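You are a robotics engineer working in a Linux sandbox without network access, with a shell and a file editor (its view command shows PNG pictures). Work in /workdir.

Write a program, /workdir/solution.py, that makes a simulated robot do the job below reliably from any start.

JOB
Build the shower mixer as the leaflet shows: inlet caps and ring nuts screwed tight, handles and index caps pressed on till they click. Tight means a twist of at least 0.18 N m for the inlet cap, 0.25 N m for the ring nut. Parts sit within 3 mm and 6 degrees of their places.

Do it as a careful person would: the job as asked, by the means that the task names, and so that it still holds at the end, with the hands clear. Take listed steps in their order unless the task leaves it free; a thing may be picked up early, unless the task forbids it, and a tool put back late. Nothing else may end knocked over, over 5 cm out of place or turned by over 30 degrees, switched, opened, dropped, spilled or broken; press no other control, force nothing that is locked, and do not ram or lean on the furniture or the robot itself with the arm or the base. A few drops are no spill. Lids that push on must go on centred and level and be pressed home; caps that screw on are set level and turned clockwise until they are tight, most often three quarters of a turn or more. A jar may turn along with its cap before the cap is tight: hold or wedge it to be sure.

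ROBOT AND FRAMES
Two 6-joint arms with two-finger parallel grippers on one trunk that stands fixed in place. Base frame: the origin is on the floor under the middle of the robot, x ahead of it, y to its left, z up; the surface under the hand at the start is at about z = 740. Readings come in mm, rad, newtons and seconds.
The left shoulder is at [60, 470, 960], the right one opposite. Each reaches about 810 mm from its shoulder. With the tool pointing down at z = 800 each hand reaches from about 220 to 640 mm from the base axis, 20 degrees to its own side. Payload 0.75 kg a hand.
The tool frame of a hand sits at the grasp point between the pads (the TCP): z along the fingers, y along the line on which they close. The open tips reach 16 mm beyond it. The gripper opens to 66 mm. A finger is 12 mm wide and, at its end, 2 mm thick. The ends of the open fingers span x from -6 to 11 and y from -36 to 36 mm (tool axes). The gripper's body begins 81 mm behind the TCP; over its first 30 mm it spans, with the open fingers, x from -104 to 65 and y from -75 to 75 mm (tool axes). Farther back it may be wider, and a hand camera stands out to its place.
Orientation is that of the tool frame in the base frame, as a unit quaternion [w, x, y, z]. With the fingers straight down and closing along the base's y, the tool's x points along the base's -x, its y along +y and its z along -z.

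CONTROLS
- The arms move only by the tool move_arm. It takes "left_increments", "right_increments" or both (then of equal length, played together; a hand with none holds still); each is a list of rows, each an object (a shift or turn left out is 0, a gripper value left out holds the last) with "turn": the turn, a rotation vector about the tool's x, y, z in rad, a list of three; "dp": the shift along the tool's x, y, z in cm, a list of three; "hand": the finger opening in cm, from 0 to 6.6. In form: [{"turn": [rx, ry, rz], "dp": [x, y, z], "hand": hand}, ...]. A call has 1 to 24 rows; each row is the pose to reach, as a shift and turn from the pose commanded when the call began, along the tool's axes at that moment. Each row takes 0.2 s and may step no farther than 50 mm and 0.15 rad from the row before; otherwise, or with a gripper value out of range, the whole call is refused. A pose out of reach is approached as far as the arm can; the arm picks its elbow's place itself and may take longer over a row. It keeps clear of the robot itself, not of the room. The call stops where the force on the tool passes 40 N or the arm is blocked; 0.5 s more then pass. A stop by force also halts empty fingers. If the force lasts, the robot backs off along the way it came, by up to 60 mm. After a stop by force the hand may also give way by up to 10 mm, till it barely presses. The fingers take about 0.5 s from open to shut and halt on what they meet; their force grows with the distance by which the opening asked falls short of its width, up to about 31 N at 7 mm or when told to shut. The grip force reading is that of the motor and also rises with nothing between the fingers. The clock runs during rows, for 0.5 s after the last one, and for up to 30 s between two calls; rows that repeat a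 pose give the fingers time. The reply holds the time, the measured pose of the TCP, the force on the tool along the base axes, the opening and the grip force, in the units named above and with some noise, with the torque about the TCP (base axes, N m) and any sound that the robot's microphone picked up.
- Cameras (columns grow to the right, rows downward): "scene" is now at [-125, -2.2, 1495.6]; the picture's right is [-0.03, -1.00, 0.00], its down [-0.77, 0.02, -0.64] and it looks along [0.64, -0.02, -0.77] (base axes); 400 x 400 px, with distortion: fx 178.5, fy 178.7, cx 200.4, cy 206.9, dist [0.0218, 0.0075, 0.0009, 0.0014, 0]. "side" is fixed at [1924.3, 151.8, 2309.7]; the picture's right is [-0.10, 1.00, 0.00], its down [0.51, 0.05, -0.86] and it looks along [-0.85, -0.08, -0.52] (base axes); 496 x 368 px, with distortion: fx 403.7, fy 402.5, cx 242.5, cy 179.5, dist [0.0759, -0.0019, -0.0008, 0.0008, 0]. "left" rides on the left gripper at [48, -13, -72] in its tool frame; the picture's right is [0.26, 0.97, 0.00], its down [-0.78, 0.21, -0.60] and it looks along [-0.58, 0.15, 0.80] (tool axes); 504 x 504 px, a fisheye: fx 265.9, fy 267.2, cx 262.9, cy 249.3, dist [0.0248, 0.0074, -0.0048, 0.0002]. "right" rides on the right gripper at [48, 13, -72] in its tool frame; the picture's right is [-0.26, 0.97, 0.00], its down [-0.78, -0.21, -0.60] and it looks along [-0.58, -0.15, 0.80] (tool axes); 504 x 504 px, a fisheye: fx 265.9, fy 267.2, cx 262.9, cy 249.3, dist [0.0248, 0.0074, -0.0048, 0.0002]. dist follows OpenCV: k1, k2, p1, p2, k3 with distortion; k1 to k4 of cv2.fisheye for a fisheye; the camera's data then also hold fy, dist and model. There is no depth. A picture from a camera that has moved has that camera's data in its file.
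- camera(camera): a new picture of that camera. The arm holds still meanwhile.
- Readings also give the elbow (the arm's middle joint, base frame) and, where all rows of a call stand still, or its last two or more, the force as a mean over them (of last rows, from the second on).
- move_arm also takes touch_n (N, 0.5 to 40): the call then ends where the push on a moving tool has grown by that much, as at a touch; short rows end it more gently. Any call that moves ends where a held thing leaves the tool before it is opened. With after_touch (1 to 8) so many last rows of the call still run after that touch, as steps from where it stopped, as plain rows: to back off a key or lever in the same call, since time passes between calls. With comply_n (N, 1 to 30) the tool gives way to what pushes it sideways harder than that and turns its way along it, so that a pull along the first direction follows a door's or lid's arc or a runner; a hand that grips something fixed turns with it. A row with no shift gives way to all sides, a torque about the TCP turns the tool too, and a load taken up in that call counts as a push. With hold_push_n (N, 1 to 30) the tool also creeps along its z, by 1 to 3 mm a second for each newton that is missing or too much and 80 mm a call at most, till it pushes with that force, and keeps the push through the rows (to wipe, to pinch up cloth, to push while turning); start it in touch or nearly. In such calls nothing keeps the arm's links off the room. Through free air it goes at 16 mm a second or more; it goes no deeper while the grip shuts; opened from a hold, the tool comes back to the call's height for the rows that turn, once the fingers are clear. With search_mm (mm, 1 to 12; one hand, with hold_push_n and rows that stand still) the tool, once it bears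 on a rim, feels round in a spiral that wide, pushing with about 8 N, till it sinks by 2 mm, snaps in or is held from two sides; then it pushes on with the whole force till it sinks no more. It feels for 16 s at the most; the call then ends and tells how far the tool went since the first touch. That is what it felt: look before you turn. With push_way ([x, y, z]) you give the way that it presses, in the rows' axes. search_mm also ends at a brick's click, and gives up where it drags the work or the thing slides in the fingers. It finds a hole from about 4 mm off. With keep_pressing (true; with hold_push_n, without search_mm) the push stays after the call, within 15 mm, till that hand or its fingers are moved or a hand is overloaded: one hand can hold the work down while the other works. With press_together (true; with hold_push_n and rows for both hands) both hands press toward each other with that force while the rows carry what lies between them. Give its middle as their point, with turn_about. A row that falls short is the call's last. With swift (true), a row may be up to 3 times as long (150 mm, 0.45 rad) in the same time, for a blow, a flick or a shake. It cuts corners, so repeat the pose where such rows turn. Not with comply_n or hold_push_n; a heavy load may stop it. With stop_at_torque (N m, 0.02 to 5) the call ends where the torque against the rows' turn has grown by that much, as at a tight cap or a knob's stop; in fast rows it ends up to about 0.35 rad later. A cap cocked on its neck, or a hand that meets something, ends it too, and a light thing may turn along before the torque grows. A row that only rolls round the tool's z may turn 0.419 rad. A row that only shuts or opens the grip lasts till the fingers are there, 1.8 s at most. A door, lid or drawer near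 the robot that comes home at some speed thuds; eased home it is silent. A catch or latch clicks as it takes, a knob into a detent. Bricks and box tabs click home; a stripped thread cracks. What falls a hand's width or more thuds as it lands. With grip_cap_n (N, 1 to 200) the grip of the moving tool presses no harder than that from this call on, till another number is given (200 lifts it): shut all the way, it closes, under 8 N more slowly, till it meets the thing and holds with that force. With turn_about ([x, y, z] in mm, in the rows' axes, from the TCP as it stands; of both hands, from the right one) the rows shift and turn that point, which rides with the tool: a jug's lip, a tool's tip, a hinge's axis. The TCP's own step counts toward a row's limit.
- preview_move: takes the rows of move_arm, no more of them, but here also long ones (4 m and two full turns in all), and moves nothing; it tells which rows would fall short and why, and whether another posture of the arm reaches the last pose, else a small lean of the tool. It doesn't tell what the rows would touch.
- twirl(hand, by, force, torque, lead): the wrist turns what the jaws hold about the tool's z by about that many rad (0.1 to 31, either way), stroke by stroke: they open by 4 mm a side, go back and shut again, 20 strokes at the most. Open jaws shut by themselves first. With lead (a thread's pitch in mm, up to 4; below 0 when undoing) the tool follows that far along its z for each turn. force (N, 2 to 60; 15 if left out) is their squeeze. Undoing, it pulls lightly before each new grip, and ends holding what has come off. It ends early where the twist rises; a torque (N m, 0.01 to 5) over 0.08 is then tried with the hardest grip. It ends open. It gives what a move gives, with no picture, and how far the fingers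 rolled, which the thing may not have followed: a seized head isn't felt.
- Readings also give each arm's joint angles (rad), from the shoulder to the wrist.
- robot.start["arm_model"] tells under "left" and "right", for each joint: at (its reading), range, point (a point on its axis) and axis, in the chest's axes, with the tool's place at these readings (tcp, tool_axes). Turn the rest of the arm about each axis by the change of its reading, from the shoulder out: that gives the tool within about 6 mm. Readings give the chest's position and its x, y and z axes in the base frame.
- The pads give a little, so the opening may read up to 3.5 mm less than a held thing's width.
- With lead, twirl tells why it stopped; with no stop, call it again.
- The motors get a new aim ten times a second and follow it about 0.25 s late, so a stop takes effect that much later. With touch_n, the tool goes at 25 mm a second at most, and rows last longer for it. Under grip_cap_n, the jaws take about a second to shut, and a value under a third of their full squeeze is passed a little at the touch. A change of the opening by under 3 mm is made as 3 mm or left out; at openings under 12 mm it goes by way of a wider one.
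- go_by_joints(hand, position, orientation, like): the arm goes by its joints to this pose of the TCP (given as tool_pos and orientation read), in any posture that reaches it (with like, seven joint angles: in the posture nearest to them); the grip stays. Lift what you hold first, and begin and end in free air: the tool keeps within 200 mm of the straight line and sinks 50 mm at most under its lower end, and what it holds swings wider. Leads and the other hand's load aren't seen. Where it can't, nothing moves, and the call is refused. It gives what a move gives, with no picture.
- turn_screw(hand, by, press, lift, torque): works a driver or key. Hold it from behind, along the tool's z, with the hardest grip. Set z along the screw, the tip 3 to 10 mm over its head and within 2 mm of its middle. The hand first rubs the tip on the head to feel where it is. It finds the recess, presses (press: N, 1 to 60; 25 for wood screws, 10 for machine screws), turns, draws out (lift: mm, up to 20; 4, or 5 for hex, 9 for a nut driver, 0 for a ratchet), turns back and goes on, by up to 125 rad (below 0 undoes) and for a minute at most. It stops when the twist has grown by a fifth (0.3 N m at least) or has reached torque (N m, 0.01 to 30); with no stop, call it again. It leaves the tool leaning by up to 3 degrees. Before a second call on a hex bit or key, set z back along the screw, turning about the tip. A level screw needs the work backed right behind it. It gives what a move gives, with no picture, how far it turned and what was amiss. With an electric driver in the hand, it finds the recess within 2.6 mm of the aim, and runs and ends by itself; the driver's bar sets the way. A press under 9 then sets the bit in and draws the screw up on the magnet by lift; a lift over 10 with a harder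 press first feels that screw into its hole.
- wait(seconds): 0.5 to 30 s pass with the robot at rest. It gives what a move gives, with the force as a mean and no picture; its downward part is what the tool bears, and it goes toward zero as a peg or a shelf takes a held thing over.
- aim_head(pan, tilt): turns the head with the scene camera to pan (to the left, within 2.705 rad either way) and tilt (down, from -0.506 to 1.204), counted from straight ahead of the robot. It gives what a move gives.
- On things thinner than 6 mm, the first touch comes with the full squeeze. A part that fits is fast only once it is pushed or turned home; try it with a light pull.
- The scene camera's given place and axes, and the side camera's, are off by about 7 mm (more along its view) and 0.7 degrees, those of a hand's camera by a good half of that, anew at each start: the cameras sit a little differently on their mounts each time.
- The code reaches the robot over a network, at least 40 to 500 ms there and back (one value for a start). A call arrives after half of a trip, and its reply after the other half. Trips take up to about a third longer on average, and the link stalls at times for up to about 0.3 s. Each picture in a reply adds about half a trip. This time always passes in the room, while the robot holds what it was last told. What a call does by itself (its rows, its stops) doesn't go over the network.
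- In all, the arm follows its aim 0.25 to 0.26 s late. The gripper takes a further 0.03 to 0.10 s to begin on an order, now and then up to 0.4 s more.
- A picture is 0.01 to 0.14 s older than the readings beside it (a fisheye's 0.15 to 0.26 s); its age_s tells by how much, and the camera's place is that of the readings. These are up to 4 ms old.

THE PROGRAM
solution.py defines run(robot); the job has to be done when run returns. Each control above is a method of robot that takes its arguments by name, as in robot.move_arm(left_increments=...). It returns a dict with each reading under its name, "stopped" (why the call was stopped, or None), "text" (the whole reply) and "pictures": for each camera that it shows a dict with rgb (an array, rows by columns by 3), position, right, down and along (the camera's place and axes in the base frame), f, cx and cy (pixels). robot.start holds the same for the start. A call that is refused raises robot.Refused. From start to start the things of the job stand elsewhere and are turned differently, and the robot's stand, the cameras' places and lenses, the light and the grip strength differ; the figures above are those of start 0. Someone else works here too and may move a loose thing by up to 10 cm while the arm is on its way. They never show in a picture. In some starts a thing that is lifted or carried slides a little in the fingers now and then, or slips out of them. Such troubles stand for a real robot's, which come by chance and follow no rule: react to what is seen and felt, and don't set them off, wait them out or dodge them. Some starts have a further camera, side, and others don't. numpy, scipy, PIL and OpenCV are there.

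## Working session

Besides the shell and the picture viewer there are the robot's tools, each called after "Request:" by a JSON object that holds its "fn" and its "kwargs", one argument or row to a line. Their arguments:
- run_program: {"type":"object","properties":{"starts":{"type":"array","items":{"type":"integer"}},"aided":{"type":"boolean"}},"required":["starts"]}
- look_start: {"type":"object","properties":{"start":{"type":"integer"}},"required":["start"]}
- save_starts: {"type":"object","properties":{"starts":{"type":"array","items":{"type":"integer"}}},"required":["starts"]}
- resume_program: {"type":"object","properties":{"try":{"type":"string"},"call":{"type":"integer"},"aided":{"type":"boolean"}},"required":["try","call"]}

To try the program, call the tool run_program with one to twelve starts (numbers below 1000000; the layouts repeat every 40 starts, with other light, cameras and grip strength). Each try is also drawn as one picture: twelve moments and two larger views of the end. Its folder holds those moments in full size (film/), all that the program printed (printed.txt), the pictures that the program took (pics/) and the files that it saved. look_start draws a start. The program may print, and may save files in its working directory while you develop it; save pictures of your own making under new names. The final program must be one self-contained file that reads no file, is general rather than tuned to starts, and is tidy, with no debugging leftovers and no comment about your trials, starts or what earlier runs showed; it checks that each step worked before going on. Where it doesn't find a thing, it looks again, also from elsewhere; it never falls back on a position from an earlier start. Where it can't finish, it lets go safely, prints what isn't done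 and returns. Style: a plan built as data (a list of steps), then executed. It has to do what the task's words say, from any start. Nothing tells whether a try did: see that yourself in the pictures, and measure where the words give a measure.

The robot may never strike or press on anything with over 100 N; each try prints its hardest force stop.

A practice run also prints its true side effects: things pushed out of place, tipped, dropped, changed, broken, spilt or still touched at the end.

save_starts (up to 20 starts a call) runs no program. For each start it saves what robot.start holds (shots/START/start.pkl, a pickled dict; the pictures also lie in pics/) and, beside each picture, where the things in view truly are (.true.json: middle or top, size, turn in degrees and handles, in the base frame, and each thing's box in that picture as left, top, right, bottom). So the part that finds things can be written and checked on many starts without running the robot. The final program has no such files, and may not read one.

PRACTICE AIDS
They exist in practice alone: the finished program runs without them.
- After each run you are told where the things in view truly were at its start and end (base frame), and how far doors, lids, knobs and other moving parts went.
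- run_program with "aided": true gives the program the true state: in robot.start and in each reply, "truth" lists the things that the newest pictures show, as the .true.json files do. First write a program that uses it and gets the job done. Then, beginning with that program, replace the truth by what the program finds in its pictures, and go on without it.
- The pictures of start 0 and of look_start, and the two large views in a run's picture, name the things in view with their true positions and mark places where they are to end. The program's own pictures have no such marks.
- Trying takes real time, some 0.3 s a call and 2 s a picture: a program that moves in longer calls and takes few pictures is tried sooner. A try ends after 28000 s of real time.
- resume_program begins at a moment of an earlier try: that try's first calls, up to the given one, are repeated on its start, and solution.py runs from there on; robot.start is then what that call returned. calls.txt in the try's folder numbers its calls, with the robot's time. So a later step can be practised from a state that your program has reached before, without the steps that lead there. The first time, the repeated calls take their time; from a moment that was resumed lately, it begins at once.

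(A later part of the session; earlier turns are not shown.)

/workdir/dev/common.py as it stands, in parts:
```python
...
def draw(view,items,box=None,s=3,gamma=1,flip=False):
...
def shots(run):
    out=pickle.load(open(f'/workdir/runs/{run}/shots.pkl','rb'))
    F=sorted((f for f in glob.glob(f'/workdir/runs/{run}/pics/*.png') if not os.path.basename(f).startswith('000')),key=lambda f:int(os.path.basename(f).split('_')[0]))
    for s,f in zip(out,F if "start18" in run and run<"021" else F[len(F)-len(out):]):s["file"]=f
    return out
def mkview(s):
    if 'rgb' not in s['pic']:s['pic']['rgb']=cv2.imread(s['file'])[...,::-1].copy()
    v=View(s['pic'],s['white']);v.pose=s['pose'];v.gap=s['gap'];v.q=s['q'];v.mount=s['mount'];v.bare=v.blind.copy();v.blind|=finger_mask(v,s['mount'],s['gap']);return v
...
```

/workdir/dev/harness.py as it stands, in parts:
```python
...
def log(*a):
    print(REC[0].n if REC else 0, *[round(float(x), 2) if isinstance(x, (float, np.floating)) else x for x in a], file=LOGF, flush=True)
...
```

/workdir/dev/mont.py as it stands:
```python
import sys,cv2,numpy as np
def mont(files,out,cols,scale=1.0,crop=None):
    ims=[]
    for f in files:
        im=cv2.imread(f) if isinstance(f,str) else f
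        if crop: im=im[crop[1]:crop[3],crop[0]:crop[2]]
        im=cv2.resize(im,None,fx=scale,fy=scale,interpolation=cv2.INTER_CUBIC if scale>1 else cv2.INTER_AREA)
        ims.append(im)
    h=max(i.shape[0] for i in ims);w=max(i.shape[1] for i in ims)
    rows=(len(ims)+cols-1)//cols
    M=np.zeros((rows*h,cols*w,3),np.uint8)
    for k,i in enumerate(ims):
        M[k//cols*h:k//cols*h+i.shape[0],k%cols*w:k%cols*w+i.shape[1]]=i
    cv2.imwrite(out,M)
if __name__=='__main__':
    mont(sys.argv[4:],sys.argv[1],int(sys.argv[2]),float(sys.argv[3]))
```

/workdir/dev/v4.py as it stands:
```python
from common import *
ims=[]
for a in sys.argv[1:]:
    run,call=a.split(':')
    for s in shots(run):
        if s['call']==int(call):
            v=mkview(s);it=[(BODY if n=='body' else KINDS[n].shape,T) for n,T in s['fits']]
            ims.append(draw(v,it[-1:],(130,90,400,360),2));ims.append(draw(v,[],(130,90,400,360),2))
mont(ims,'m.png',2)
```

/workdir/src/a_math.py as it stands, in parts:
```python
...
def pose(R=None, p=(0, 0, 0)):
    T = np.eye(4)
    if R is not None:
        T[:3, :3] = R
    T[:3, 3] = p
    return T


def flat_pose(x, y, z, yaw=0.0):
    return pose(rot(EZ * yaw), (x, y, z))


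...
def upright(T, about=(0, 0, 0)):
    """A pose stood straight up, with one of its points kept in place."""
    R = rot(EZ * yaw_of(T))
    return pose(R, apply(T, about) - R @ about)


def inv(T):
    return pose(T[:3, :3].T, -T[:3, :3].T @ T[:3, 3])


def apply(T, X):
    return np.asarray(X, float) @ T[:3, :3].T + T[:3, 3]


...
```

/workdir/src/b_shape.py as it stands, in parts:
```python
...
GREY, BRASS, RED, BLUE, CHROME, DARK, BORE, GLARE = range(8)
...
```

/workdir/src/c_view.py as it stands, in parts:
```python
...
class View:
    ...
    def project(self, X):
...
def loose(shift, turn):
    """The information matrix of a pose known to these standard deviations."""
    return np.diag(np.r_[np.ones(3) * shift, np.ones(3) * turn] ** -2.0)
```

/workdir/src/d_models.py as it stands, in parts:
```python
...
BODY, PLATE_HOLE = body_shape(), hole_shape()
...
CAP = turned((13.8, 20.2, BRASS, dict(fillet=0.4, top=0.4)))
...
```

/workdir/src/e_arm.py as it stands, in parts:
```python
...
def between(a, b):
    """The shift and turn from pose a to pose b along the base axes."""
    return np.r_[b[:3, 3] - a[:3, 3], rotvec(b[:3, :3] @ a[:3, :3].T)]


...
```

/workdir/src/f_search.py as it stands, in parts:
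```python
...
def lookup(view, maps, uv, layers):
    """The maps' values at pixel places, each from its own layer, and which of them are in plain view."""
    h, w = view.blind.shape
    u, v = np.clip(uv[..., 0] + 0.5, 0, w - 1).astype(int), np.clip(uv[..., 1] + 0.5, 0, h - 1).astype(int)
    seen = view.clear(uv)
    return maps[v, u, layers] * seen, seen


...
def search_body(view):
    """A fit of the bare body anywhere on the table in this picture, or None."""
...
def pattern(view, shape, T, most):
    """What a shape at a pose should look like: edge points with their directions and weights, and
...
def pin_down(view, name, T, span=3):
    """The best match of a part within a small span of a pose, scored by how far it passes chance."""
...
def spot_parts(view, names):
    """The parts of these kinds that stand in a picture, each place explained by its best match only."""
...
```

```bash
cd /workdir/dev && cat common.py && cat > t_drag.py <<'EOF'
from common import *
import glob
# close-up pictures before dragging: search_body vs tracking fit
for run in ['023_start77','023_start66','023_start69','023_start72','023_start75','023_start76']:
    calls=[int(l.split()[0]) for l in open(f'../runs/{run}/log.txt') if 'drag shift' in l]
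    S={s['call']:s for s in shots(run)}
    for c in calls[:3]:
        v=mkview(S[c]); f=search_body(v)
        prev=[k for k in S if k<c]; vp=mkview(S[max(prev)]); fp=search_body(vp)
        body=upright(vp.pose@fp.pose)
        fit=v.fit(BODY,inv(v.pose)@body,loose([4,4,1],[0.004,0.004,0.04]),(8,6,4,3,2,1.2,0.8,0.8))
        print(run,c,'search',None if f is None else (round(f.support,2),f.count),'track',round(fit.support,2),fit.count,between(body,v.pose@fit.pose).round(2))
        if run.endswith('77') and c==calls[0]:
            mont([draw(v,[(BODY,fit.pose)],(0,0,504,504),1.3),draw(v,[],(0,0,504,504),1.3)],'m.png',2)
EOF
python3 t_drag.py
```

```text
import sys,pickle,glob,json,time,os
sys.path.insert(0,'/workdir/dev')
def _load(names):
    for f in names: exec(compile(open(f).read(),f,'exec'),globals())
_load(sorted(glob.glob('/workdir/src/[a-z]_*.py')))
from mont import mont
np.set_printoptions(suppress=True,linewidth=200,precision=2)
def pics(run):
    out=[]
    for k,e in pickle.load(open(f'/workdir/runs/{run}/log.pkl','rb')):
        if k=='pic':
            p=dict(list(e['reply']['pictures'].values())[0]);p['truth']=e['reply'].get('truth');p['last']=e['last'];p['tag']=e['tag'];p['side']=e['side'];out.append(p)
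    return out
def truth(start,name):
    T={}
    for f in glob.glob(f'/workdir/shots/{start}/pics/*.true.json'):
        for t in json.load(open(f))['things']:
            if t['name']==name:T[tuple(t['centre'])]=flat_pose(t['centre'][0],t['centre'][1],t['foot_top_z'][0],np.radians(t['yaw']))
    return list(T.values())
def draw(view,items,box=None,s=3,gamma=1,flip=False):
    if box is None: box=(0,0,view.raw.shape[1],view.raw.shape[0])
    elif box=='auto':
        uv=np.vstack([view.outline(sh,T)[1] for sh,T in items]+[np.zeros((0,2))])
        if len(uv)==0: uv=np.array([[100,100],[400,400]])
        lo=np.maximum(uv.min(0)-15,0).astype(int);hi=(uv.max(0)+15).astype(int);box=(*lo,*hi)
        if s>20: s=s/max(hi-lo)
    im=(255*(view.raw[box[1]:box[3],box[0]:box[2],::-1]/255.)**gamma).astype(np.uint8)
    im=cv2.resize(im,None,fx=s,fy=s,interpolation=cv2.INTER_CUBIC)
    for sh,T in items:
        X,uv,n,w,place,h=view.peaks(sh,T,3)
        if not len(X):continue
        vote=(h*np.exp(-0.5*(place/0.8)**2)).max(1)
        for u,v in zip(uv,vote):
            cv2.circle(im,tuple(np.rint(((u-box[:2]+.5)*s-.5)*8).astype(int).tolist()),8,(0,255,0) if v>0.35 else (255,0,255),-1,cv2.LINE_AA,3)
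    return im
def grid(p,box,s,name=None,gamma=1):
    im=cv2.resize((255*(p['rgb'][box[1]:box[3],box[0]:box[2],::-1]/255.)**gamma).astype(np.uint8),None,fx=s,fy=s,interpolation=cv2.INTER_CUBIC)
    if name:cv2.imwrite(name,im)
    return im
def shots(run):
    out=pickle.load(open(f'/workdir/runs/{run}/shots.pkl','rb'))
    F=sorted((f for f in glob.glob(f'/workdir/runs/{run}/pics/*.png') if not os.path.basename(f).startswith('000')),key=lambda f:int(os.path.basename(f).split('_')[0]))
    for s,f in zip(out,F if "start18" in run and run<"021" else F[len(F)-len(out):]):s["file"]=f
    return out
def mkview(s):
    if 'rgb' not in s['pic']:s['pic']['rgb']=cv2.imread(s['file'])[...,::-1].copy()
    v=View(s['pic'],s['white']);v.pose=s['pose'];v.gap=s['gap'];v.q=s['q'];v.mount=s['mount'];v.bare=v.blind.copy();v.blind|=finger_mask(v,s['mount'],s['gap']);return v
def tpose(t): return flat_pose(t['centre'][0],t['centre'][1],t['foot_top_z'][0],np.radians(t['yaw']))
023_start77 17 search None track 0.57 616 [-0.13  0.15 -0.32  0.    0.   -0.  ]
023_start77 21 search None track 0.58 616 [ 1.12  0.52 -0.74  0.   -0.   -0.  ]
023_start77 25 search None track 0.59 608 [ 1.31  0.37 -0.16  0.   -0.   -0.  ]
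023_start66 20 search (0.62, 597) track 0.62 597 [ 0.24 -0.21  0.07 -0.   -0.   -0.  ]
023_start69 20 search (0.59, 623) track 0.59 624 [-0.17  0.1  -0.1   0.   -0.    0.  ]
023_start72 17 search (0.61, 609) track 0.61 608 [ 0.14  0.04 -0.12  0.   -0.    0.  ]
023_start75 17 search (0.63, 695) track 0.63 697 [-0.23 -0.65  0.3  -0.   -0.    0.  ]
023_start76 17 search (0.63, 549) track 0.63 549 [-0.1   0.19  0.56 -0.    0.   -0.  ]
023_start76 29 search (0.63, 716) track 0.63 716 [ 0.59  0.27 -0.1  -0.   -0.    0.  ]
```

```bash
cd /workdir && grep -n "DONE\|TROUBLE\|MOVED" runs/023_start75/log.txt | head -20; awk '/DONE 3/,/DONE 5/' runs/023_start75/log.txt | grep -v "drift\|settle\|regrip" | cut -c1-330 | head -70
```

```text
7:21 MOVED mixer body [429.0, 13.0, 769.0] [740.0, 798.0] tilt 0 from [547.   2. 769.]
8:22 MOVED mixer body [321.0, 18.0, 769.0] [740.0, 798.0] tilt 0 from [547.   2. 769.]
12:51 DONE 1 mixer body t=103 
33:85 DONE 2 mesh strainer t=158 TRUE off [-1.   0.4] z [28. 50.] tilt 0 yaw -135.0 body [320.  19.] 114
52:117 DONE 3 mesh strainer t=207 TRUE off [-1.2 -0.5] z [28. 50.] tilt 0 yaw -139.0 body [320.  19.] 114
132:246 DONE 4 inlet cap t=417 TRUE off [ 0.7 -0. ] z [33. 54.] tilt 0 yaw -148.0 body [321.  18.] 113
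141:262 TROUBLE no inlet cap is to be seen TRUE off [  0.7 -94. ] z [33. 54.] tilt 0 yaw -148.0 body [321.  18.] 113
150:278 TROUBLE no inlet cap is to be seen TRUE off [  0.7 -94. ] z [33. 54.] tilt 0 yaw -148.0 body [321.  18.] 113
231:395 DONE 5 inlet cap t=687 TRUE off [ 0.2 -0.4] z [33. 54.] tilt 0 yaw -120.0 body [321.  18.] 113
253:432 DONE 6 red cartridge t=744 TRUE off [0.8 0.1] z [30. 91.] tilt 0 yaw -58.0 body [321.  18.] 113
276:464 DONE 7 blue cartridge t=794 TRUE off [0.5 0.4] z [30. 91.] tilt 0 yaw 137.0 body [321.  18.] 113
356:594 DONE 8 ring nut t=1006 TRUE off [0.8 0.1] z [47. 63.] tilt 0 yaw -167.0 body [321.  18.] 113
440:725 DONE 9 ring nut t=1225 TRUE off [-0.8 -0.1] z [47. 63.] tilt 0 yaw -174.0 body [320.  19.] 113
443:731 MOVED chrome sleeve [549.0, -239.0, 762.0] [744.0, 780.0] tilt 0 from [ 540. -185.  762.]
444:732 MOVED chrome sleeve [553.0, -263.0, 762.0] [744.0, 780.0] tilt 0 from [ 540. -185.  762.]
467:764 DONE 10 chrome sleeve t=1292 TRUE off [ 0.4 -0.8] z [36. 72.] tilt 0 yaw -52.0 body [320.  19.] 113
489:799 DONE 11 chrome sleeve t=1348 TRUE off [ 0.2 -0.5] z [36. 72.] tilt 0 yaw -34.0 body [320.  19.] 113
497:813 MOVED cover plate [311.0, -213.0, 745.0] [740.0, 750.0] tilt 0 from [ 629. -261.  749.]
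519:851 DONE 12 cover plate t=1435 TRUE off [-0.9  0.4] z [52. 62.] tilt 0 yaw -66.0 body [320.  19.] 113
546:890 DONE 13 red handle t=1495 TRUE off [-0.5 -0.4] z [ 73. 104.] tilt 0 yaw -58.0 body [320.  19.] 113
117 DONE 3 mesh strainer t=207 TRUE off [-1.2 -0.5] z [28. 50.] tilt 0 yaw -139.0 body [320.  19.] 114
119       sees inlet cap 0.27 [463. 286.] ring nut 0.26 [626. 263.] inlet cap 0.23 [463. 222.] red cartridge 0.22 [506. 364.] blue cartridge 0.17 [511. 274.]
119    part fit 0.66 [461.7 221.8 743.5]
121    part fit 0.58 [-0.5  0.4  0.8] lean 0.12 swing 0.0
126    gap 26.7
128       held fit 0.71 54 [-0.6  0.5  0.4 -0.5 -0.4  0. ] 26.7
130       held fit 0.68 54 [-0.  -0.1  0.  -0.6 -0.4 -0. ] 26.7
132       held fit 0.58 54 [ 0.1 -0.1  0.  -0.3 -0.4 -0. ] 26.7
132       body fit 0.58 479 [ 0.2 -0.4 -0.1 -0.1]
134       held fit 0.6 52 [ 0.1 -0.4 -0.2 -0.4 -0.3  0. ] 26.7
134       body fit 0.59 347 [-0.1  0.3  0.   0.1]
140    mate [-0.4  0.  -3.1] [-13.5  20.6  10.1] q34 [-7.6 84.5] swing 0.0
141    mate [-0.8  0.7 -3.4] [-12.7  19.7  12. ]
146       body fit 0.58 496 [-0.1  0.1 -0.4  0.1]
146    height 38.13 0.79 92 [0.51, 0.52, 0.52, 0.52] TRUE off [ 0.8 -0.4] z [37. 58.] tilt 0 yaw -111.0 body [320.  19.] 114
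201    CALL move_arm {'stop_at_torque': 0.12} | stopped in row 3 (left hand): the torque grew by the amount asked; the commanded pose is now the measured one
216       peek TRUE off [-0.1 -0. ] z [33. 54.] tilt 0 yaw -144.0 body [320.  19.] 114
241       peek TRUE off [ 0.7 -0. ] z [33. 54.] tilt 0 yaw -148.0 body [321.  18.] 113
241    twists 0.38 0.33
245       body fit 0.56 504 [ 0.4 -1.  -0.  -0.9]
245    height 33.6 0.79 93 [0.52, 0.52, 0.52, 0.31] TRUE off [ 0.7 -0. ] z [33. 54.] tilt 0 yaw -148.0 body [321.  18.] 113
246 DONE 4 inlet cap t=417 TRUE off [ 0.7 -0. ] z [33. 54.] tilt 0 yaw -148.0 body [321.  18.] 113
248       sees ring nut 0.46 [625. 261.] blue cartridge 0.41 [512. 272.] red cartridge 0.37 [506. 362.] ring nut 0.22 [627. 353.]
250       sees ring nut 0.44 [624. 261.] ring nut 0.41 [625. 352.] red cartridge 0.36 [505. 361.]
252       sees ring nut 0.45 [624. 352.] ring nut 0.11 [623. 260.]
254       sees ring nut 0.45 [624. 259.] ring nut 0.44 [626. 350.]
256       sees ring nut 0.46 [623. 263.]
258       sees ring nut 0.34 [626. 262.] blue cartridge 0.31 [513. 273.] inlet cap 0.30 [465. 285.]
260       sees ring nut 0.47 [626. 261.] blue cartridge 0.45 [512. 272.] red cartridge 0.36 [507. 362.] ring nut 0.15 [628. 353.]
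262       sees
262 TROUBLE no inlet cap is to be seen TRUE off [  0.7 -94. ] z [33. 54.] tilt 0 yaw -148.0 body [321.  18.] 113
264       sees ring nut 0.43 [624. 261.] ring nut 0.42 [625. 352.] red cartridge 0.36 [504. 361.] inlet cap 0.07 [462. 284.] blue cartridge 0.07 [511. 272.]
266       sees ring nut 0.47 [625. 261.] blue cartridge 0.43 [512. 272.] red cartridge 0.39 [506. 362.] inlet cap 0.13 [624. 348.]
268       sees ring nut 0.44 [624. 352.] ring nut 0.11 [622. 260.]
270       sees ring nut 0.47 [624. 259.] ring nut 0.43 [626. 350.]
272       sees ring nut 0.46 [623. 263.]
274       sees ring nut 0.33 [625. 262.] blue cartridge 0.32 [512. 273.] inlet cap 0.26 [464. 285.]
276       sees ring nut 0.47 [625. 261.] blue cartridge 0.43 [512. 272.] red cartridge 0.39 [506. 362.] ring nut 0.17 [628. 353.]
278       sees
278 TROUBLE no inlet cap is to be seen TRUE off [  0.7 -94. ] z [33. 54.] tilt 0 yaw -148.0 body [321.  18.] 113
280       sees ring nut 0.43 [623. 261.] ring nut 0.43 [625. 352.] red cartridge 0.38 [505. 361.]
282       sees ring nut 0.46 [625. 261.] blue cartridge 0.43 [512. 272.] red cartridge 0.38 [507. 362.] ring nut 0.25 [626. 353.] inlet cap 0.20 [464. 284.]
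282    part fit 0.65 [463.  283.9 743.9]
284    part fit 0.59 [-0.9  0.   0.7] lean 0.12 swing -0.8
286    gap 27.0
288       held fit 0.72 54 [ 0.1  0.1  0.4 -0.8  0.1 -0. ] 27.0
290       held fit 0.69 54 [-0.  -0.1  0.  -0.7 -0.1 -0. ] 27.0
292       held fit 0.54 53 [ 0.   0.3  0.3  0.1 -0.1 -0. ] 27.0
292       body fit 0.59 495 [0.1 0.7 0.6 0.1]
294       held fit 0.39 53 [ 0.  -0.2 -0.1 -0.4 -0.1 -0. ] 27.0
294       body fit 0.57 449 [0.4 0.3 0.1 0. ]
300    mate [-0.5  0.4 -3.4] [-11.5  22.    9.7] q34 [-5.3 80.7] swing 0.0
301    mate [-0.7  1.3 -3.7] [-11.5  23.5  10.5]
306       body fit 0.64 550 [-0.7  0.1 -0.3 -0.2]
306    height 38.49 0.74 92 [0.45, 0.46, 0.47, 0.47] TRUE off [ 0.2 -0.4] z [37. 58.] tilt 0 yaw -80.0 body [320.  18.] 113
356    CALL move_arm {'stop_at_torque': 0.12} | stopped in row 4 (left hand): the torque grew by the amount asked; the commanded pose is now the measured one
375       peek TRUE off [ 0.2 -0.4] z [33. 54.] tilt 0 yaw -117.0 body [321.  18.] 113
390       peek TRUE off [ 0.2 -0.4] z [33. 54.] tilt 0 yaw -120.0 body [321.  18.] 113
390    twists 0.41 0.43
394       body fit 0.64 539 [ 0.6 -0.1 -0.   0.2]
394    height 33.83 0.76 92 [0.5, 0.51, 0.51, 0.17] TRUE off [ 0.2 -0.4] z [33. 54.] tilt 0 yaw -120.0 body [321.  18.] 113
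395 DONE 5 inlet cap t=687 TRUE off [ 0.2 -0.4] z [33. 54.] tilt 0 yaw -120.0 body [321.  18.] 113
```

```bash
cd /workdir/dev && cat > t_cap.py <<'EOF'
from common import *
S={s['call']:s for s in shots('023_start75')}
ims=[]
for c in (119,248,250,258,260,264,266,282):
    v=mkview(S[c])
    T=flat_pose(463,285,743.5)
    s=pin_down(v,'inlet cap',T,5)
    X, layer, weight, pairs, stuff = pattern(v, CAP, s.pose, 90)
    tc=inv(v.pose)@s.pose
    val,seen=lookup(v,v.edges,v.project(apply(tc,X)),layer)
    col=np.isin(stuff[0], (BRASS, RED, BLUE)) & (stuff[0] != stuff[1])
    ins,se=lookup(v,v.tints,v.project(apply(tc,pairs[0,col])),stuff[0,col])
    out,se2=lookup(v,v.tints,v.project(apply(tc,pairs[1,col])),stuff[0,col])
    print(c,round(s.score,2),s.pose[:2,3],'edge',round(val@weight/weight.sum(),2),'seen',seen.mean().round(2),'in',ins.mean().round(2),'out',out.mean().round(2),[(x.name,round(x.score,2),x.pose[:2,3].round()) for x in spot_parts(v,['inlet cap'])])
    u=v.project(apply(tc,np.array([0,0,10.]))).astype(int)
    box=(max(u[0]-70,0),max(u[1]-70,0),max(u[0]-70,0)+140,max(u[1]-70,0)+140)
    ims.append(draw(v,[(CAP,tc)],box,2.5))
mont(ims,'m.png',4)
EOF
python3 t_cap.py
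```

```text
119 0.27 [463. 286.] edge 0.84 seen 1.0 in 0.91 out 0.0 [('inlet cap', np.float64(0.27), array([463., 286.])), ('inlet cap', np.float64(0.23), array([463., 222.])), ('inlet cap', np.float64(0.22), array([620., 258.])), ('inlet cap', np.float64(0.16), array([514., 373.]))]
248 -0.05 [464. 284.] edge 0.84 seen 1.0 in 0.26 out 0.0 [('inlet cap', np.float64(0.2), array([624., 348.])), ('inlet cap', np.float64(0.1), array([620., 258.])), ('inlet cap', np.float64(0.01), array([514., 367.]))]
250 -0.0 [462. 284.] edge 0.97 seen 1.0 in 0.23 out 0.0 [('inlet cap', np.float64(0.2), array([506., 364.])), ('inlet cap', np.float64(0.0), array([462., 284.]))]
258 0.28 [464. 285.] edge 0.94 seen 1.0 in 0.82 out 0.0 [('inlet cap', np.float64(0.3), array([465., 285.])), ('inlet cap', np.float64(0.1), array([622., 265.]))]
260 -0.03 [464. 284.] edge 0.87 seen 1.0 in 0.27 out 0.0 [('inlet cap', np.float64(0.15), array([624., 348.])), ('inlet cap', np.float64(0.1), array([621., 258.])), ('inlet cap', np.float64(0.02), array([512., 365.]))]
264 0.07 [462. 284.] edge 0.96 seen 1.0 in 0.36 out 0.0 [('inlet cap', np.float64(0.18), array([506., 364.])), ('inlet cap', np.float64(0.07), array([462., 284.]))]
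266 -0.06 [464. 284.] edge 0.83 seen 1.0 in 0.23 out 0.0 [('inlet cap', np.float64(0.13), array([624., 348.])), ('inlet cap', np.float64(0.08), array([620., 258.])), ('inlet cap', np.float64(0.05), array([511., 365.]))]
282 0.19 [464. 284.] edge 0.88 seen 1.0 in 0.27 out 0.0 [('inlet cap', np.float64(0.23), array([624., 348.])), ('inlet cap', np.float64(0.2), array([464., 284.])), ('inlet cap', np.float64(0.08), array([620., 258.])), ('inlet cap', np.float64(0.05), array([515., 366.]))]
```

View /workdir/dev/m.png

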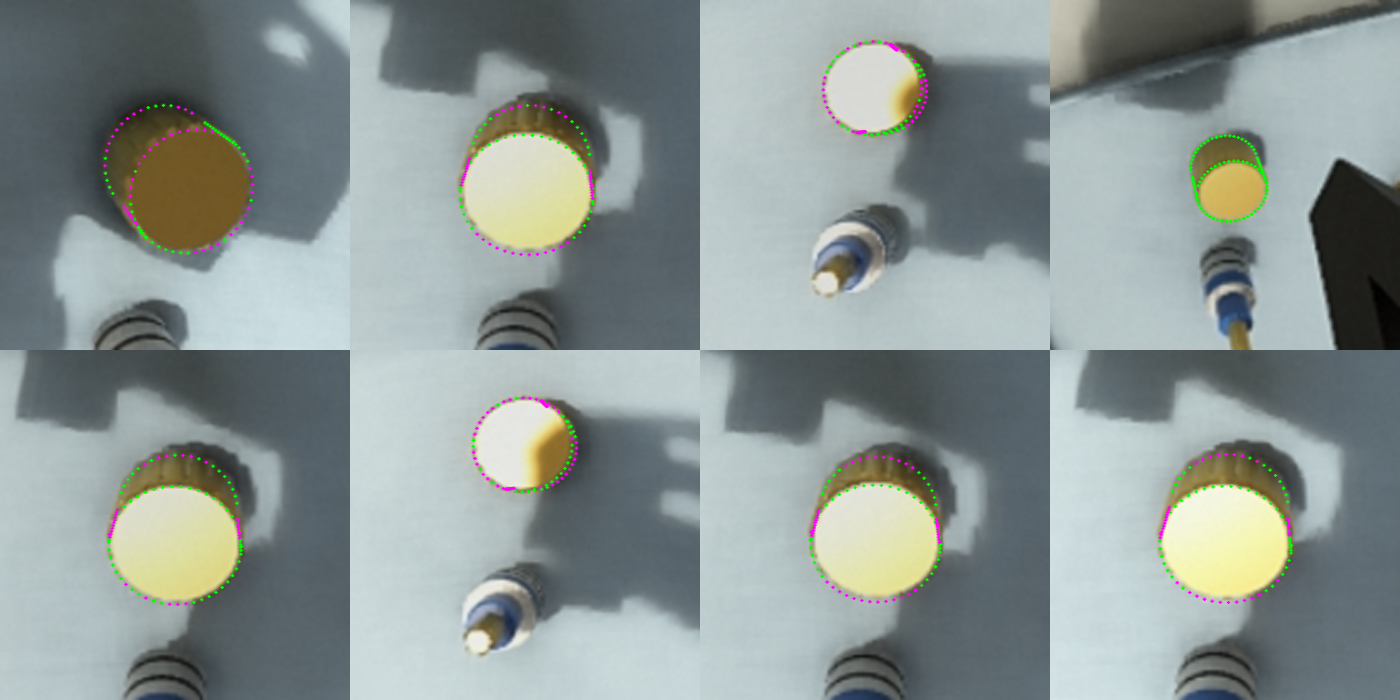

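```bash
cd /workdir/dev && cat > t_cap2.py <<'EOF'
from common import *
S={s['call']:s for s in shots('023_start75')}
for c in (248,250,260,266,282):
    v=mkview(S[c])
    uv=v.project(apply(inv(v.pose),np.array([[463+dx,285+dy,764.] for dx,dy in ((0,0),(8,0),(-8,0),(0,8),(0,-8))]))).astype(int)
    print(c,v.white,[v.raw[y,x].tolist() for x,y in uv],np.percentile(v.raw.reshape(-1,3),[50,90,99,99.9,100],axis=0).tolist())
# saturation level per run
for run in sorted(glob.glob('../runs/02[0-3]_start*')):
    for side in ('left','right'):
        F=sorted(glob.glob(run+f'/pics/*_{side}.png'))[::12]
        if not F: continue
        ims=np.array([cv2.imread(f)[::2,::2,::-1] for f in F])
        mx=np.percentile(ims.reshape(len(F),-1,3),99.95,axis=1)
        print(os.path.basename(run),side,len(F),'top',np.percentile(mx,90,axis=0),'p90',np.median(np.percentile(ims.reshape(len(F),-1,3),90,axis=1),0))
EOF
python3 t_cap2.py | head -70; cat d2.py | head -60
```

```text
248 [201.25 200.   182.27] [[220, 222, 184], [221, 221, 156], [220, 220, 205], [221, 221, 170], [221, 223, 194]] [[126.0, 122.0, 111.0], [201.0, 206.0, 205.0], [236.0, 231.0, 212.0], [238.0, 234.0, 216.0], [249.0, 241.0, 235.0]]
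250 [201.25 200.   182.27] [[216, 217, 214], [215, 217, 212], [216, 217, 213], [216, 199, 121], [217, 218, 214]] [[158.0, 155.0, 136.0], [200.0, 205.0, 203.0], [235.0, 231.0, 212.0], [239.0, 235.0, 217.0], [252.0, 240.0, 236.0]]
260 [201.25 200.   182.27] [[220, 221, 171], [221, 217, 144], [219, 220, 197], [223, 223, 160], [220, 221, 181]] [[128.0, 123.0, 111.0], [200.0, 205.0, 204.0], [235.0, 230.0, 211.0], [238.0, 233.0, 215.0], [247.0, 245.0, 241.0]]
266 [201.25 200.   182.27] [[227, 228, 190], [228, 230, 164], [226, 227, 210], [226, 228, 173], [226, 228, 201]] [[135.0, 130.0, 118.0], [207.0, 211.0, 210.0], [242.0, 237.0, 218.0], [245.0, 240.0, 222.0], [254.0, 252.0, 248.0]]
282 [201.25 200.   182.27] [[246, 247, 189], [244, 241, 160], [245, 245, 220], [245, 246, 174], [245, 246, 200]] [[142.0, 137.0, 125.0], [222.0, 228.0, 227.0], [255.0, 255.0, 234.0], [255.0, 255.0, 238.0], [255.0, 255.0, 255.0]]
020_start13 left 8 top [255. 255. 255.] p90 [217. 229. 229.]
020_start13 right 6 top [255. 255. 254.] p90 [223. 225. 219.]
020_start14 left 8 top [229.8 228.5 226.4] p90 [165.  176.  177.5]
020_start14 right 6 top [241.5 250.  251.5] p90 [171. 187. 189.]
020_start15 left 8 top [247.3 255.  255. ] p90 [215. 231. 239.]
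020_start15 right 6 top [252.   250.62 252.5 ] p90 [218.5 223.5 224.5]
020_start17 left 8 top [255.  252.9 252.9] p90 [200.  204.5 202. ]
020_start17 right 6 top [255.  254.5 248.5] p90 [211.5 209.  199.5]
020_start18 left 3 top [248.2  244.   244.39] p90 [200. 200. 195.]
020_start18 right 2 top [255.   255.   253.62] p90 [244.5 230.  205. ]
020_start19 left 8 top [255. 255. 255.] p90 [206.5 207.5 197.5]
020_start19 right 6 top [247.  248.  244.5] p90 [200.  205.5 197.5]
020_start2 left 8 top [255. 255. 255.] p90 [209.  199.5 186. ]
020_start2 right 6 top [255.   250.   242.75] p90 [210.  191.5 177.5]
020_start20 left 8 top [255.  255.  247.2] p90 [202.5 199.5 187. ]
020_start20 right 6 top [255. 255. 255.] p90 [225.5 225.  221.5]
020_start23 left 8 top [254.3 250.8 250.1] p90 [232.5 231.  220. ]
020_start23 right 6 top [255. 255. 255.] p90 [244.  253.5 251.5]
020_start7 left 7 top [255.  249.4 246.2] p90 [200. 197. 189.]
020_start7 right 6 top [255. 255. 255.] p90 [210.  225.5 231. ]
021_start0 left 8 top [238.9 240.2 242.6] p90 [200. 198. 193.]
021_start0 right 6 top [252.  244.5 239.5] p90 [215.5 204.5 194.5]
021_start16 left 8 top [255. 255. 255.] p90 [255. 254. 243.]
021_start16 right 6 top [255. 255. 255.] p90 [255.  254.5 247.5]
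021_start18 left 8 top [255. 255. 255.] p90 [216.5 215.  198.5]
021_start18 right 6 top [255. 255. 255.] p90 [243.5 230.5 208. ]
021_start21 left 7 top [255.  255.  253.5] p90 [212. 218. 212.]
021_start21 right 6 top [255. 255. 255.] p90 [198.  202.5 190.5]
021_start24 left 8 top [250.6 249.9 252.2] p90 [180.5 188.5 189. ]
021_start24 right 6 top [255.  252.5 252. ] p90 [185.  190.  187.5]
021_start25 left 8 top [254.3 254.3 255. ] p90 [200. 203. 196.]
021_start25 right 6 top [255. 255. 255.] p90 [235.  227.  213.5]
021_start28 left 7 top [255. 255. 255.] p90 [225. 219. 210.]
021_start28 right 6 top [255. 255. 255.] p90 [227.  219.  206.5]
021_start31 left 8 top [255. 255. 255.] p90 [215.5 220.5 213.5]
021_start31 right 6 top [254.  250.  248.5] p90 [194.5 192.5 182. ]
021_start4 left 8 top [255.  255.  254.3] p90 [225.5 226.  219. ]
021_start4 right 6 top [255. 255. 255.] p90 [241.  234.5 223.5]
021_start8 left 7 top [255. 255. 255.] p90 [249. 246. 245.]
021_start8 right 6 top [255. 255. 255.] p90 [225.5 222.5 216. ]
022_start40 left 7 top [254.4 255.  255. ] p90 [198. 219. 229.]
022_start40 right 6 top [255. 255. 255.] p90 [234.5 239.  240.5]
022_start66 left 6 top [255. 255. 255.] p90 [238.5 242.5 246.5]
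022_start66 right 2 top [255. 255. 255.] p90 [254. 254. 254.]
022_start67 left 7 top [255.  254.4 252. ] p90 [232. 227. 207.]
022_start67 right 6 top [255. 255. 255.] p90 [254. 253. 227.]
022_start69 left 8 top [255. 255. 255.] p90 [255. 255. 252.]
022_start69 right 8 top [255. 255. 255.] p90 [255.  255.  254.5]
022_start72 left 7 top [255. 255. 255.] p90 [213. 213. 208.]
022_start72 right 6 top [253.5  253.12 253.5 ] p90 [189.5 184.  176. ]
022_start73 left 7 top [255.  255.  253.2] p90 [219. 212. 197.]
022_start73 right 6 top [248.12 250.5  252.5 ] p90 [198.  195.5 185.5]
022_start74 left 7 top [255. 255. 255.] p90 [227. 230. 227.]
022_start74 right 6 top [249.5 246.5 244.5] p90 [203.5 202.5 197. ]
022_start75 left 8 top [248.  243.9 225.9] p90 [194.  198.5 190.5]
022_start75 right 6 top [255. 255. 255.] p90 [233.  234.5 215. ]
022_start76 left 8 top [255. 255. 255.] p90 [223.  233.5 237.5]
022_start76 right 6 top [255. 255. 255.] p90 [248.  248.  241.5]
022_start77 left 11 top [255. 255. 255.] p90 [255. 255. 255.]
022_start77 right 6 top [252.5 250.5 243. ] p90 [216.5 209.  196.5]
022_start78 left 7 top [255. 255. 255.] p90 [229. 232. 228.]
022_start78 right 6 top [255. 255. 255.] p90 [234.  233.5 223. ]
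022_start79 left 7 top [253.8 250.2 248.4] p90 [192. 199. 192.]
022_start79 right 6 top [245. 248. 248.] p90 [190.5 195.  185.5]
023_start66 left 7 top [255. 255. 255.] p90 [245. 248. 251.]
from common import *
import collections
D=pickle.load(open('dA.pkl','rb'))+pickle.load(open('dB.pkl','rb'))
off=collections.defaultdict(list)
for d in D:
    for sc,n,T in d['kept']:
        for tn,c in d['truth']:
            if tn==n and sc>0.7 and norm(T[:2,3]-c[:2])<25: off[d['run']].append(T[:2,3]-c[:2])
off={k:np.median(v,0) for k,v in off.items()}
for d in D: d['truth']=[(n,c[:2]+off[d['run']]) for n,c in d['truth']]
if __name__=='__main__':
  ok=collections.defaultdict(list);conf=collections.defaultdict(list);bg=collections.defaultdict(list);lost=[]
  for d in D:
    best={}
    for sc,n,T in d['raw']:
        dist=[norm(T[:2,3]-c[:2]) for _,c in d['truth']];k=int(np.argmin(dist)) if dist else None
        if k is not None and dist[k]<12:
            key=(k,n);best[key]=max(best.get(key,0),sc)
    for (k,n),sc in best.items():
        tn=d['truth'][k][0]
        (ok[n] if tn==n else conf[(n,tn)]).append(sc)
        if tn==n and sc>0.6 and not any(x[1]==n and norm(x[2][:2,3]-d['truth'][k][1][:2])<14 for x in d['kept']):
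            c=d['truth'][k][1]
            lost.append((d['run'],d['call'],n,round(float(sc),2),[(x[1],round(float(x[0]),2),int(norm(x[2][:2,3]-c[:2]))) for x in d['kept'] if norm(x[2][:2,3]-c[:2])<45]))
    for sc,n,T in d['kept']:
        if not any(tn==n and norm(T[:2,3]-c[:2])<12 for tn,c in d['truth']): bg[n].append((round(float(sc),2),d['run'][2:].replace('start',''),d['call'],*T[:2,3].round().astype(int).tolist()))
  q=lambda L:np.percentile(L,[0,5,25,50,75,95,100]).round(2)
  for n in ok: print('OK',n,len(ok[n]),q(ok[n]))
  for n in conf: print('CONF',n,len(conf[n]),q(conf[n]))
  for n in bg: print('FALSE kept',n,len(bg[n]),sorted([b for b in bg[n] if b[3]<715])[::-1][:10])
  for l in lost: print(l)
```

```bash
cd /workdir/dev && cat d1.py; nproc; awk '/DONE 11/,/DONE 12/' ../runs/023_start69/log.txt | grep -v "drift\|regrip" | cut -c1-260 | head -120
```

```text
from common import *
import re
NAMES={'left':list(KINDS)[:5],'right':list(KINDS)[5:]}
def raw_found(view,names):
    g=spot_parts.__globals__;keep=g['apart'];box=[]
    g['apart']=lambda s:(box.extend(s),keep(s))[1]
    k=spot_parts(view,names);g['apart']=keep
    return box,k
out=[]
for run in sys.argv[2:]:
    calls={int(l.split()[0]) for l in open(f'/workdir/runs/{run}/log.txt') if re.match(r'\d+ +sees',l)}
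    for s in shots(run):
        if s['call'] in calls and s['side']=='left':
            built=[b[0] for b in s['built']]
            if len(built)>=4 and built.count('ring nut')>0: continue
            names=sorted({n for n in NAMES['left'] if built.count(n)<(1 if 'cart' in n else 2)})
            v=mkview(s);box,k=raw_found(v,names)
            out.append(dict(run=run,call=s['call'],cam=v.pose,raw=[tuple(b) for b in box],kept=[tuple(b) for b in k],truth=[(t['name'],np.array(t['centre'])) for t in s['truth'] if t['name'] in NAMES['left'] and t['centre'][2]<778]))
            del s['pic']['rgb']
pickle.dump(out,open(sys.argv[1],'wb'))
2
735 DONE 11 chrome sleeve t=1381 TRUE off [-0.2  0.2] z [36. 72.] tilt 0 yaw -27.0 body [294.   1.] 163
737       sees cover plate 0.38 [ 691. -298.]
737    part fit 0.76 [ 689.9 -298.2  744.3]
739    part fit 0.8 [ 0.1 -0.   0.1] lean 0.42 swing -0.2
741       settle 2 [-0.3 -1.1  3.6] [ 0.4  3.4 -3.2]
746       settle 4 [-0.6  0.1 -0.6] [-0.2 -0.2 -0.9]
747    gap 36.7
749       held fit 0.54 192 [ 0.1 -0.3 -0.7 -0.3  0.3  0. ] 36.7
752 MOVED cover plate [308.0, -218.0, 745.0] [740.0, 751.0] tilt 1 from [ 680. -308.  749.]
752       lower -1 [1.2 2.  0.6] [-0.8  2.9  5. ]
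753 MOVED cover plate [312.0, -214.0, 745.0] [740.0, 750.0] tilt 0 from [ 680. -308.  749.]
753       lower -7 [5.4 6.6 0.1] [-7.7 -7.6 15. ]
759       sees blue handle 0.33 [ 537. -353.] cover plate 0.21 [ 320. -208.]
759    part fit 0.67 [ 321.4 -207.8  739.6]
761    part fit 0.62 [-0.2  0.5  0.5] lean 0.0 swing 0.78
762       settle 1 [-0.2 -0.2  1.9] [-2.7  2.2 -2.8]
765       settle 2 [0.2 0.2 0.4] [-2.1  3.7  9.2]
766    gap 56.9
768       held fit 0.58 214 [-0.3  0.   0.3 -0.2  0.2 -0.1] 56.9
770       held fit 0.52 214 [ 0.  -0.  -0.1  0.2  0.1 -0.1] 56.9
772       held fit 0.55 214 [-0.1  0.  -0.  -0.1 -0.2 -0. ] 56.9
772       body fit 0.45 82 [-4.2  1.5  0.2  0.8]
774       held fit 0.64 214 [ 0.  -0.   0.   0.1 -0.   0. ] 56.9
774       body fit 0.4 96 [-1.4  0.4 -0.1  0.1]
779       settle 4 [-0.2  0.5  0.5] [-0.   1.4 -0.6]
780    mate [1.4 1.4 0.9] [-10.5 -21.4   8.6] q34 [ -2.8 115.9] swing -1.39
781    mate [1.6 2.5 0.1] [ -7.9 -16.9   7.7]
782       peek TRUE off [ 5.3 -3.6] z [72. 82.] tilt 0 yaw 164.0 body [294.   1.] 163
785       held fit 0.52 214 [-0.2  0.1 -0.2  0.3 -0.  -0. ] 56.9
787       held fit 0.54 214 [ 0.2 -0.1  0.2 -0.4 -0.2  0. ] 56.9
787       body fit 0.33 80 [1.8 1.1 0.1 1.2]
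789       held fit 0.65 214 [ 0.  -0.   0.1  0.1  0.1 -0. ] 56.9
789       body fit 0.38 94 [-1.9 -1.1 -0.3 -1.4]
798       settle 8 [0.8 0.8 0.8] [ 2.3 -7.4  0.5]
799    mate [1.2 1.5 1.4] [-10.3 -21.7   9.8] q34 [ -3.  115.8] swing -1.4
800    mate [1.3 2.3 0.3] [ -8.2 -18.1   7.7]
801       peek TRUE off [ 5.3 -3.6] z [72. 82.] tilt 0 yaw 164.0 body [294.   1.] 163
804       held fit 0.49 214 [-0.3  0.2 -0.4  0.2  0.  -0. ] 56.9
806       held fit 0.52 214 [ 0.2 -0.1  0.2 -0.2 -0.1  0. ] 56.9
806       body fit 0.39 84 [-1.  -0.3  0.7 -0.7]
808       held fit 0.6 214 [ 0.1 -0.   0.1 -0.1 -0.1 -0. ] 56.9
808       body fit 0.41 92 [ 0.8  0.3 -0.4  0.4]
813       settle 4 [0.2 0.6 0. ] [ 1.7 -1.2  2.9]
814    mate [2.2 1.5 0.8] [ -8.4 -22.    6.8] q34 [ -3.5 116.4] swing -1.4
815    mate [2.9 2.1 0.2] [ -7.9 -18.8   5.9]
816       peek TRUE off [ 4.  -2.9] z [71. 83.] tilt 0 yaw 164.0 body [294.   1.] 163
819       held fit 0.52 214 [-0.3  0.1 -0.2  0.4  0.1 -0. ] 56.9
821       held fit 0.51 214 [ 0.2 -0.1  0.1 -0.3 -0.1  0.1] 56.9
821       body fit 0.36 79 [-0.   0.3 -0.1  0.4]
823       held fit 0.65 214 [ 0.   0.   0.1  0.1  0.  -0.1] 56.9
823       body fit 0.34 141 [-0.8  0.3 -0.2 -0.3]
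831       settle 7 [0.3 0.1 0.7] [-3.8 -3.2 -5.4]
832    mate [0.4 1.4 1.3] [ -9.9 -20.2   6.2] q34 [ -3.7 114.9] swing -1.4
833    mate [1.  2.2 0.2] [ -8.3 -19.1   7.5]
834       peek TRUE off [ 6.2 -3.3] z [72. 82.] tilt 0 yaw 164.0 body [294.   1.] 163
837       held fit 0.51 214 [-0.3  0.1 -0.2  0.1 -0.2 -0. ] 56.9
839       held fit 0.54 214 [ 0.3 -0.1  0.3 -0.3 -0.2  0. ] 56.9
839       body fit 0.33 79 [ 0.7  0.1 -0.   0.2]
841       held fit 0.62 214 [ 0.  -0.   0.   0.  -0.1 -0. ] 56.9
841       body fit 0.42 94 [-0.5 -0.1  0.  -0.3]
846       settle 4 [-0.2  0.3 -0.3] [-1.8 -2.1 -0.5]
847    mate [1.4 1.5 1.1] [-10.5 -22.9   9.7] q34 [ -4.4 116.8] swing -1.4
848    mate [1.5 2.1 0.1] [ -6.3 -12.3   7.5]
849       peek TRUE off [ 6.2 -3.3] z [72. 83.] tilt 0 yaw 164.0 body [294.   1.] 163
850 TROUBLE the cover plate does not go on TRUE off [ 7.6 -0.8] z [76. 87.] tilt 1 yaw 163.0 body [294.   1.] 163
854       lower -1 [1.6 2.2 0.6] [2.1 3.1 6.5]
855       lower -7 [ 2.   2.2 -0.2] [-3.1 -1.4 21.1]
863       sees cover plate 0.24 [ 316. -213.] red index cap 0.22 [ 501. -215.]
863    part fit 0.67 [ 317.4 -212.6  740. ]
865    part fit 0.62 [-0.2  0.3  0.2] lean 0.0 swing 0.78
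865       settle 0 [-0.4 -0.3 -0.6] [-3.7  3.5 -2. ]
868       settle 2 [ 0.3  0.2 -0.1] [-0.3 -0.5  1.9]
869    gap 56.9
871       held fit 0.54 214 [ 0.3 -0.  -0.1  0.3 -0.2  0.1] 56.9
873       held fit 0.53 214 [ 0.  -0.   0.2 -0.3  0.  -0.2] 56.9
875       held fit 0.57 214 [-0.1 -0.   0.   0.2  0.2  0. ] 56.9
875       body fit 0.37 77 [ 1.  -0.1 -0.1  0.4]
877       held fit 0.61 214 [-0.   0.   0.1  0.   0.1 -0. ] 56.9
877       body fit 0.32 147 [-0.4 -0.3 -0.1 -0.5]
884       settle 6 [-0.1 -0.7 -1. ] [-9.9  1.2  0.3]
885    mate [1.4 1.5 1.2] [ -9.5 -22.1  10.6] q34 [ -2.7 115. ] swing -1.4
886    mate [1.5 1.8 0.3] [ -8.7 -16.3   7.6]
887       peek TRUE off [ 5.  -2.7] z [72. 82.] tilt 0 yaw 163.0 body [294.   1.] 163
890       held fit 0.46 214 [ 0.2 -0.1 -0.2 -0.5  0.1 -0.1] 56.9
892       held fit 0.48 214 [-0.1  0.1  0.2  0.7  0.2  0.1] 56.9
892       body fit 0.29 82 [-2.7  0.9 -0.   0.3]
892       body refit 0.47 76 [ 6.7 -2.8  0.2 -0.6]
894       held fit 0.62 214 [ 0.  -0.   0.  -0.4  0.  -0.1] 56.9
894       body fit 0.55 147 [-0.3  0.4 -0.  -0.2]
898       settle 3 [0.1 0.7 1. ] [ 0.6 -0.1  2.2]
899    mate [ 0.7  1.8 -6.8] [ -7.2 -16.3   0.3] q34 [ -3.3 114. ] swing -1.39
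900    mate [ 0.1  1.1 -8.9] [ -9.1 -16.6   0.7]
901       lower -14 [ -0.5  -0.1 -15.7] [2.6 4.  2.9]
902       lower -20 [ -0.5  -0.1 -19.9] [2.1 3.9 8.9]
907       body fit 0.48 557 [-0.   0.7 -0.3  0.3]
907    height 52.51 0.79 258 [0.5, 0.5, 0.5, 0.36, 0.22, 0.17, 0.15, 0.15] TRUE off [0. 0.] z [52. 62.] tilt 0 yaw 163.0 body [294.   1.] 163
908 DONE 12 cover plate t=1690 TRUE off [0. 0.] z [52. 62.] tilt 0 yaw 163.0 body [294.   1.] 163
```

```bash
cd /workdir/dev && cat build.sh && cat dev_part.py 2>/dev/null | head -150; ls
```

```text
#!/bin/bash
cd /workdir; cat src/[a-z]_*.py dev/harness.py "$@" > solution.py; python3 -m py_compile solution.py; rm -rf __pycache__
ba.py
ba0.py
bodyfits.pkl
bodym.py
build.sh
calib.pkl
common.py
d1.py
d1r.py
d2.py
d2r.py
d3.py
dA.pkl
dAr.pkl
dB.pkl
dBr.pkl
e1.py
f0.py
f1.py
f2.py
f3.py
f4.py
f5.py
final.sh
final_022.py
fr.py
fr2.py
geo.py
harness.py
harness_old.py
id1.py
k1.py
k2.py
k3.py
k4.py
k5.py
lib0.py
lint.py
m.png
m2.png
mock.py
mont.py
mounts.pkl
o1.py
o2.py
p1.py
partm.py
plot.py
q1.py
q2.py
q3.py
q4.py
q5.py
r1.py
r2.py
r3.py
s1.py
slides.py
src_018
src_020
st.py
summ.py
t1.py
t2.py
t3.py
t4.py
t5.py
t6.py
t_cap.py
t_cap2.py
t_drag.py
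v0.py
v1.py
v2.py
v3.py
v4.py
x1.py
x2.py
x3.py
x4.py
x5.py
x6.py
x7.py
x8.py
xlib.py
```

```bash
cd /workdir/dev && python3 v4.py 023_start69:772 023_start69:894
```

```text
(no output)
```

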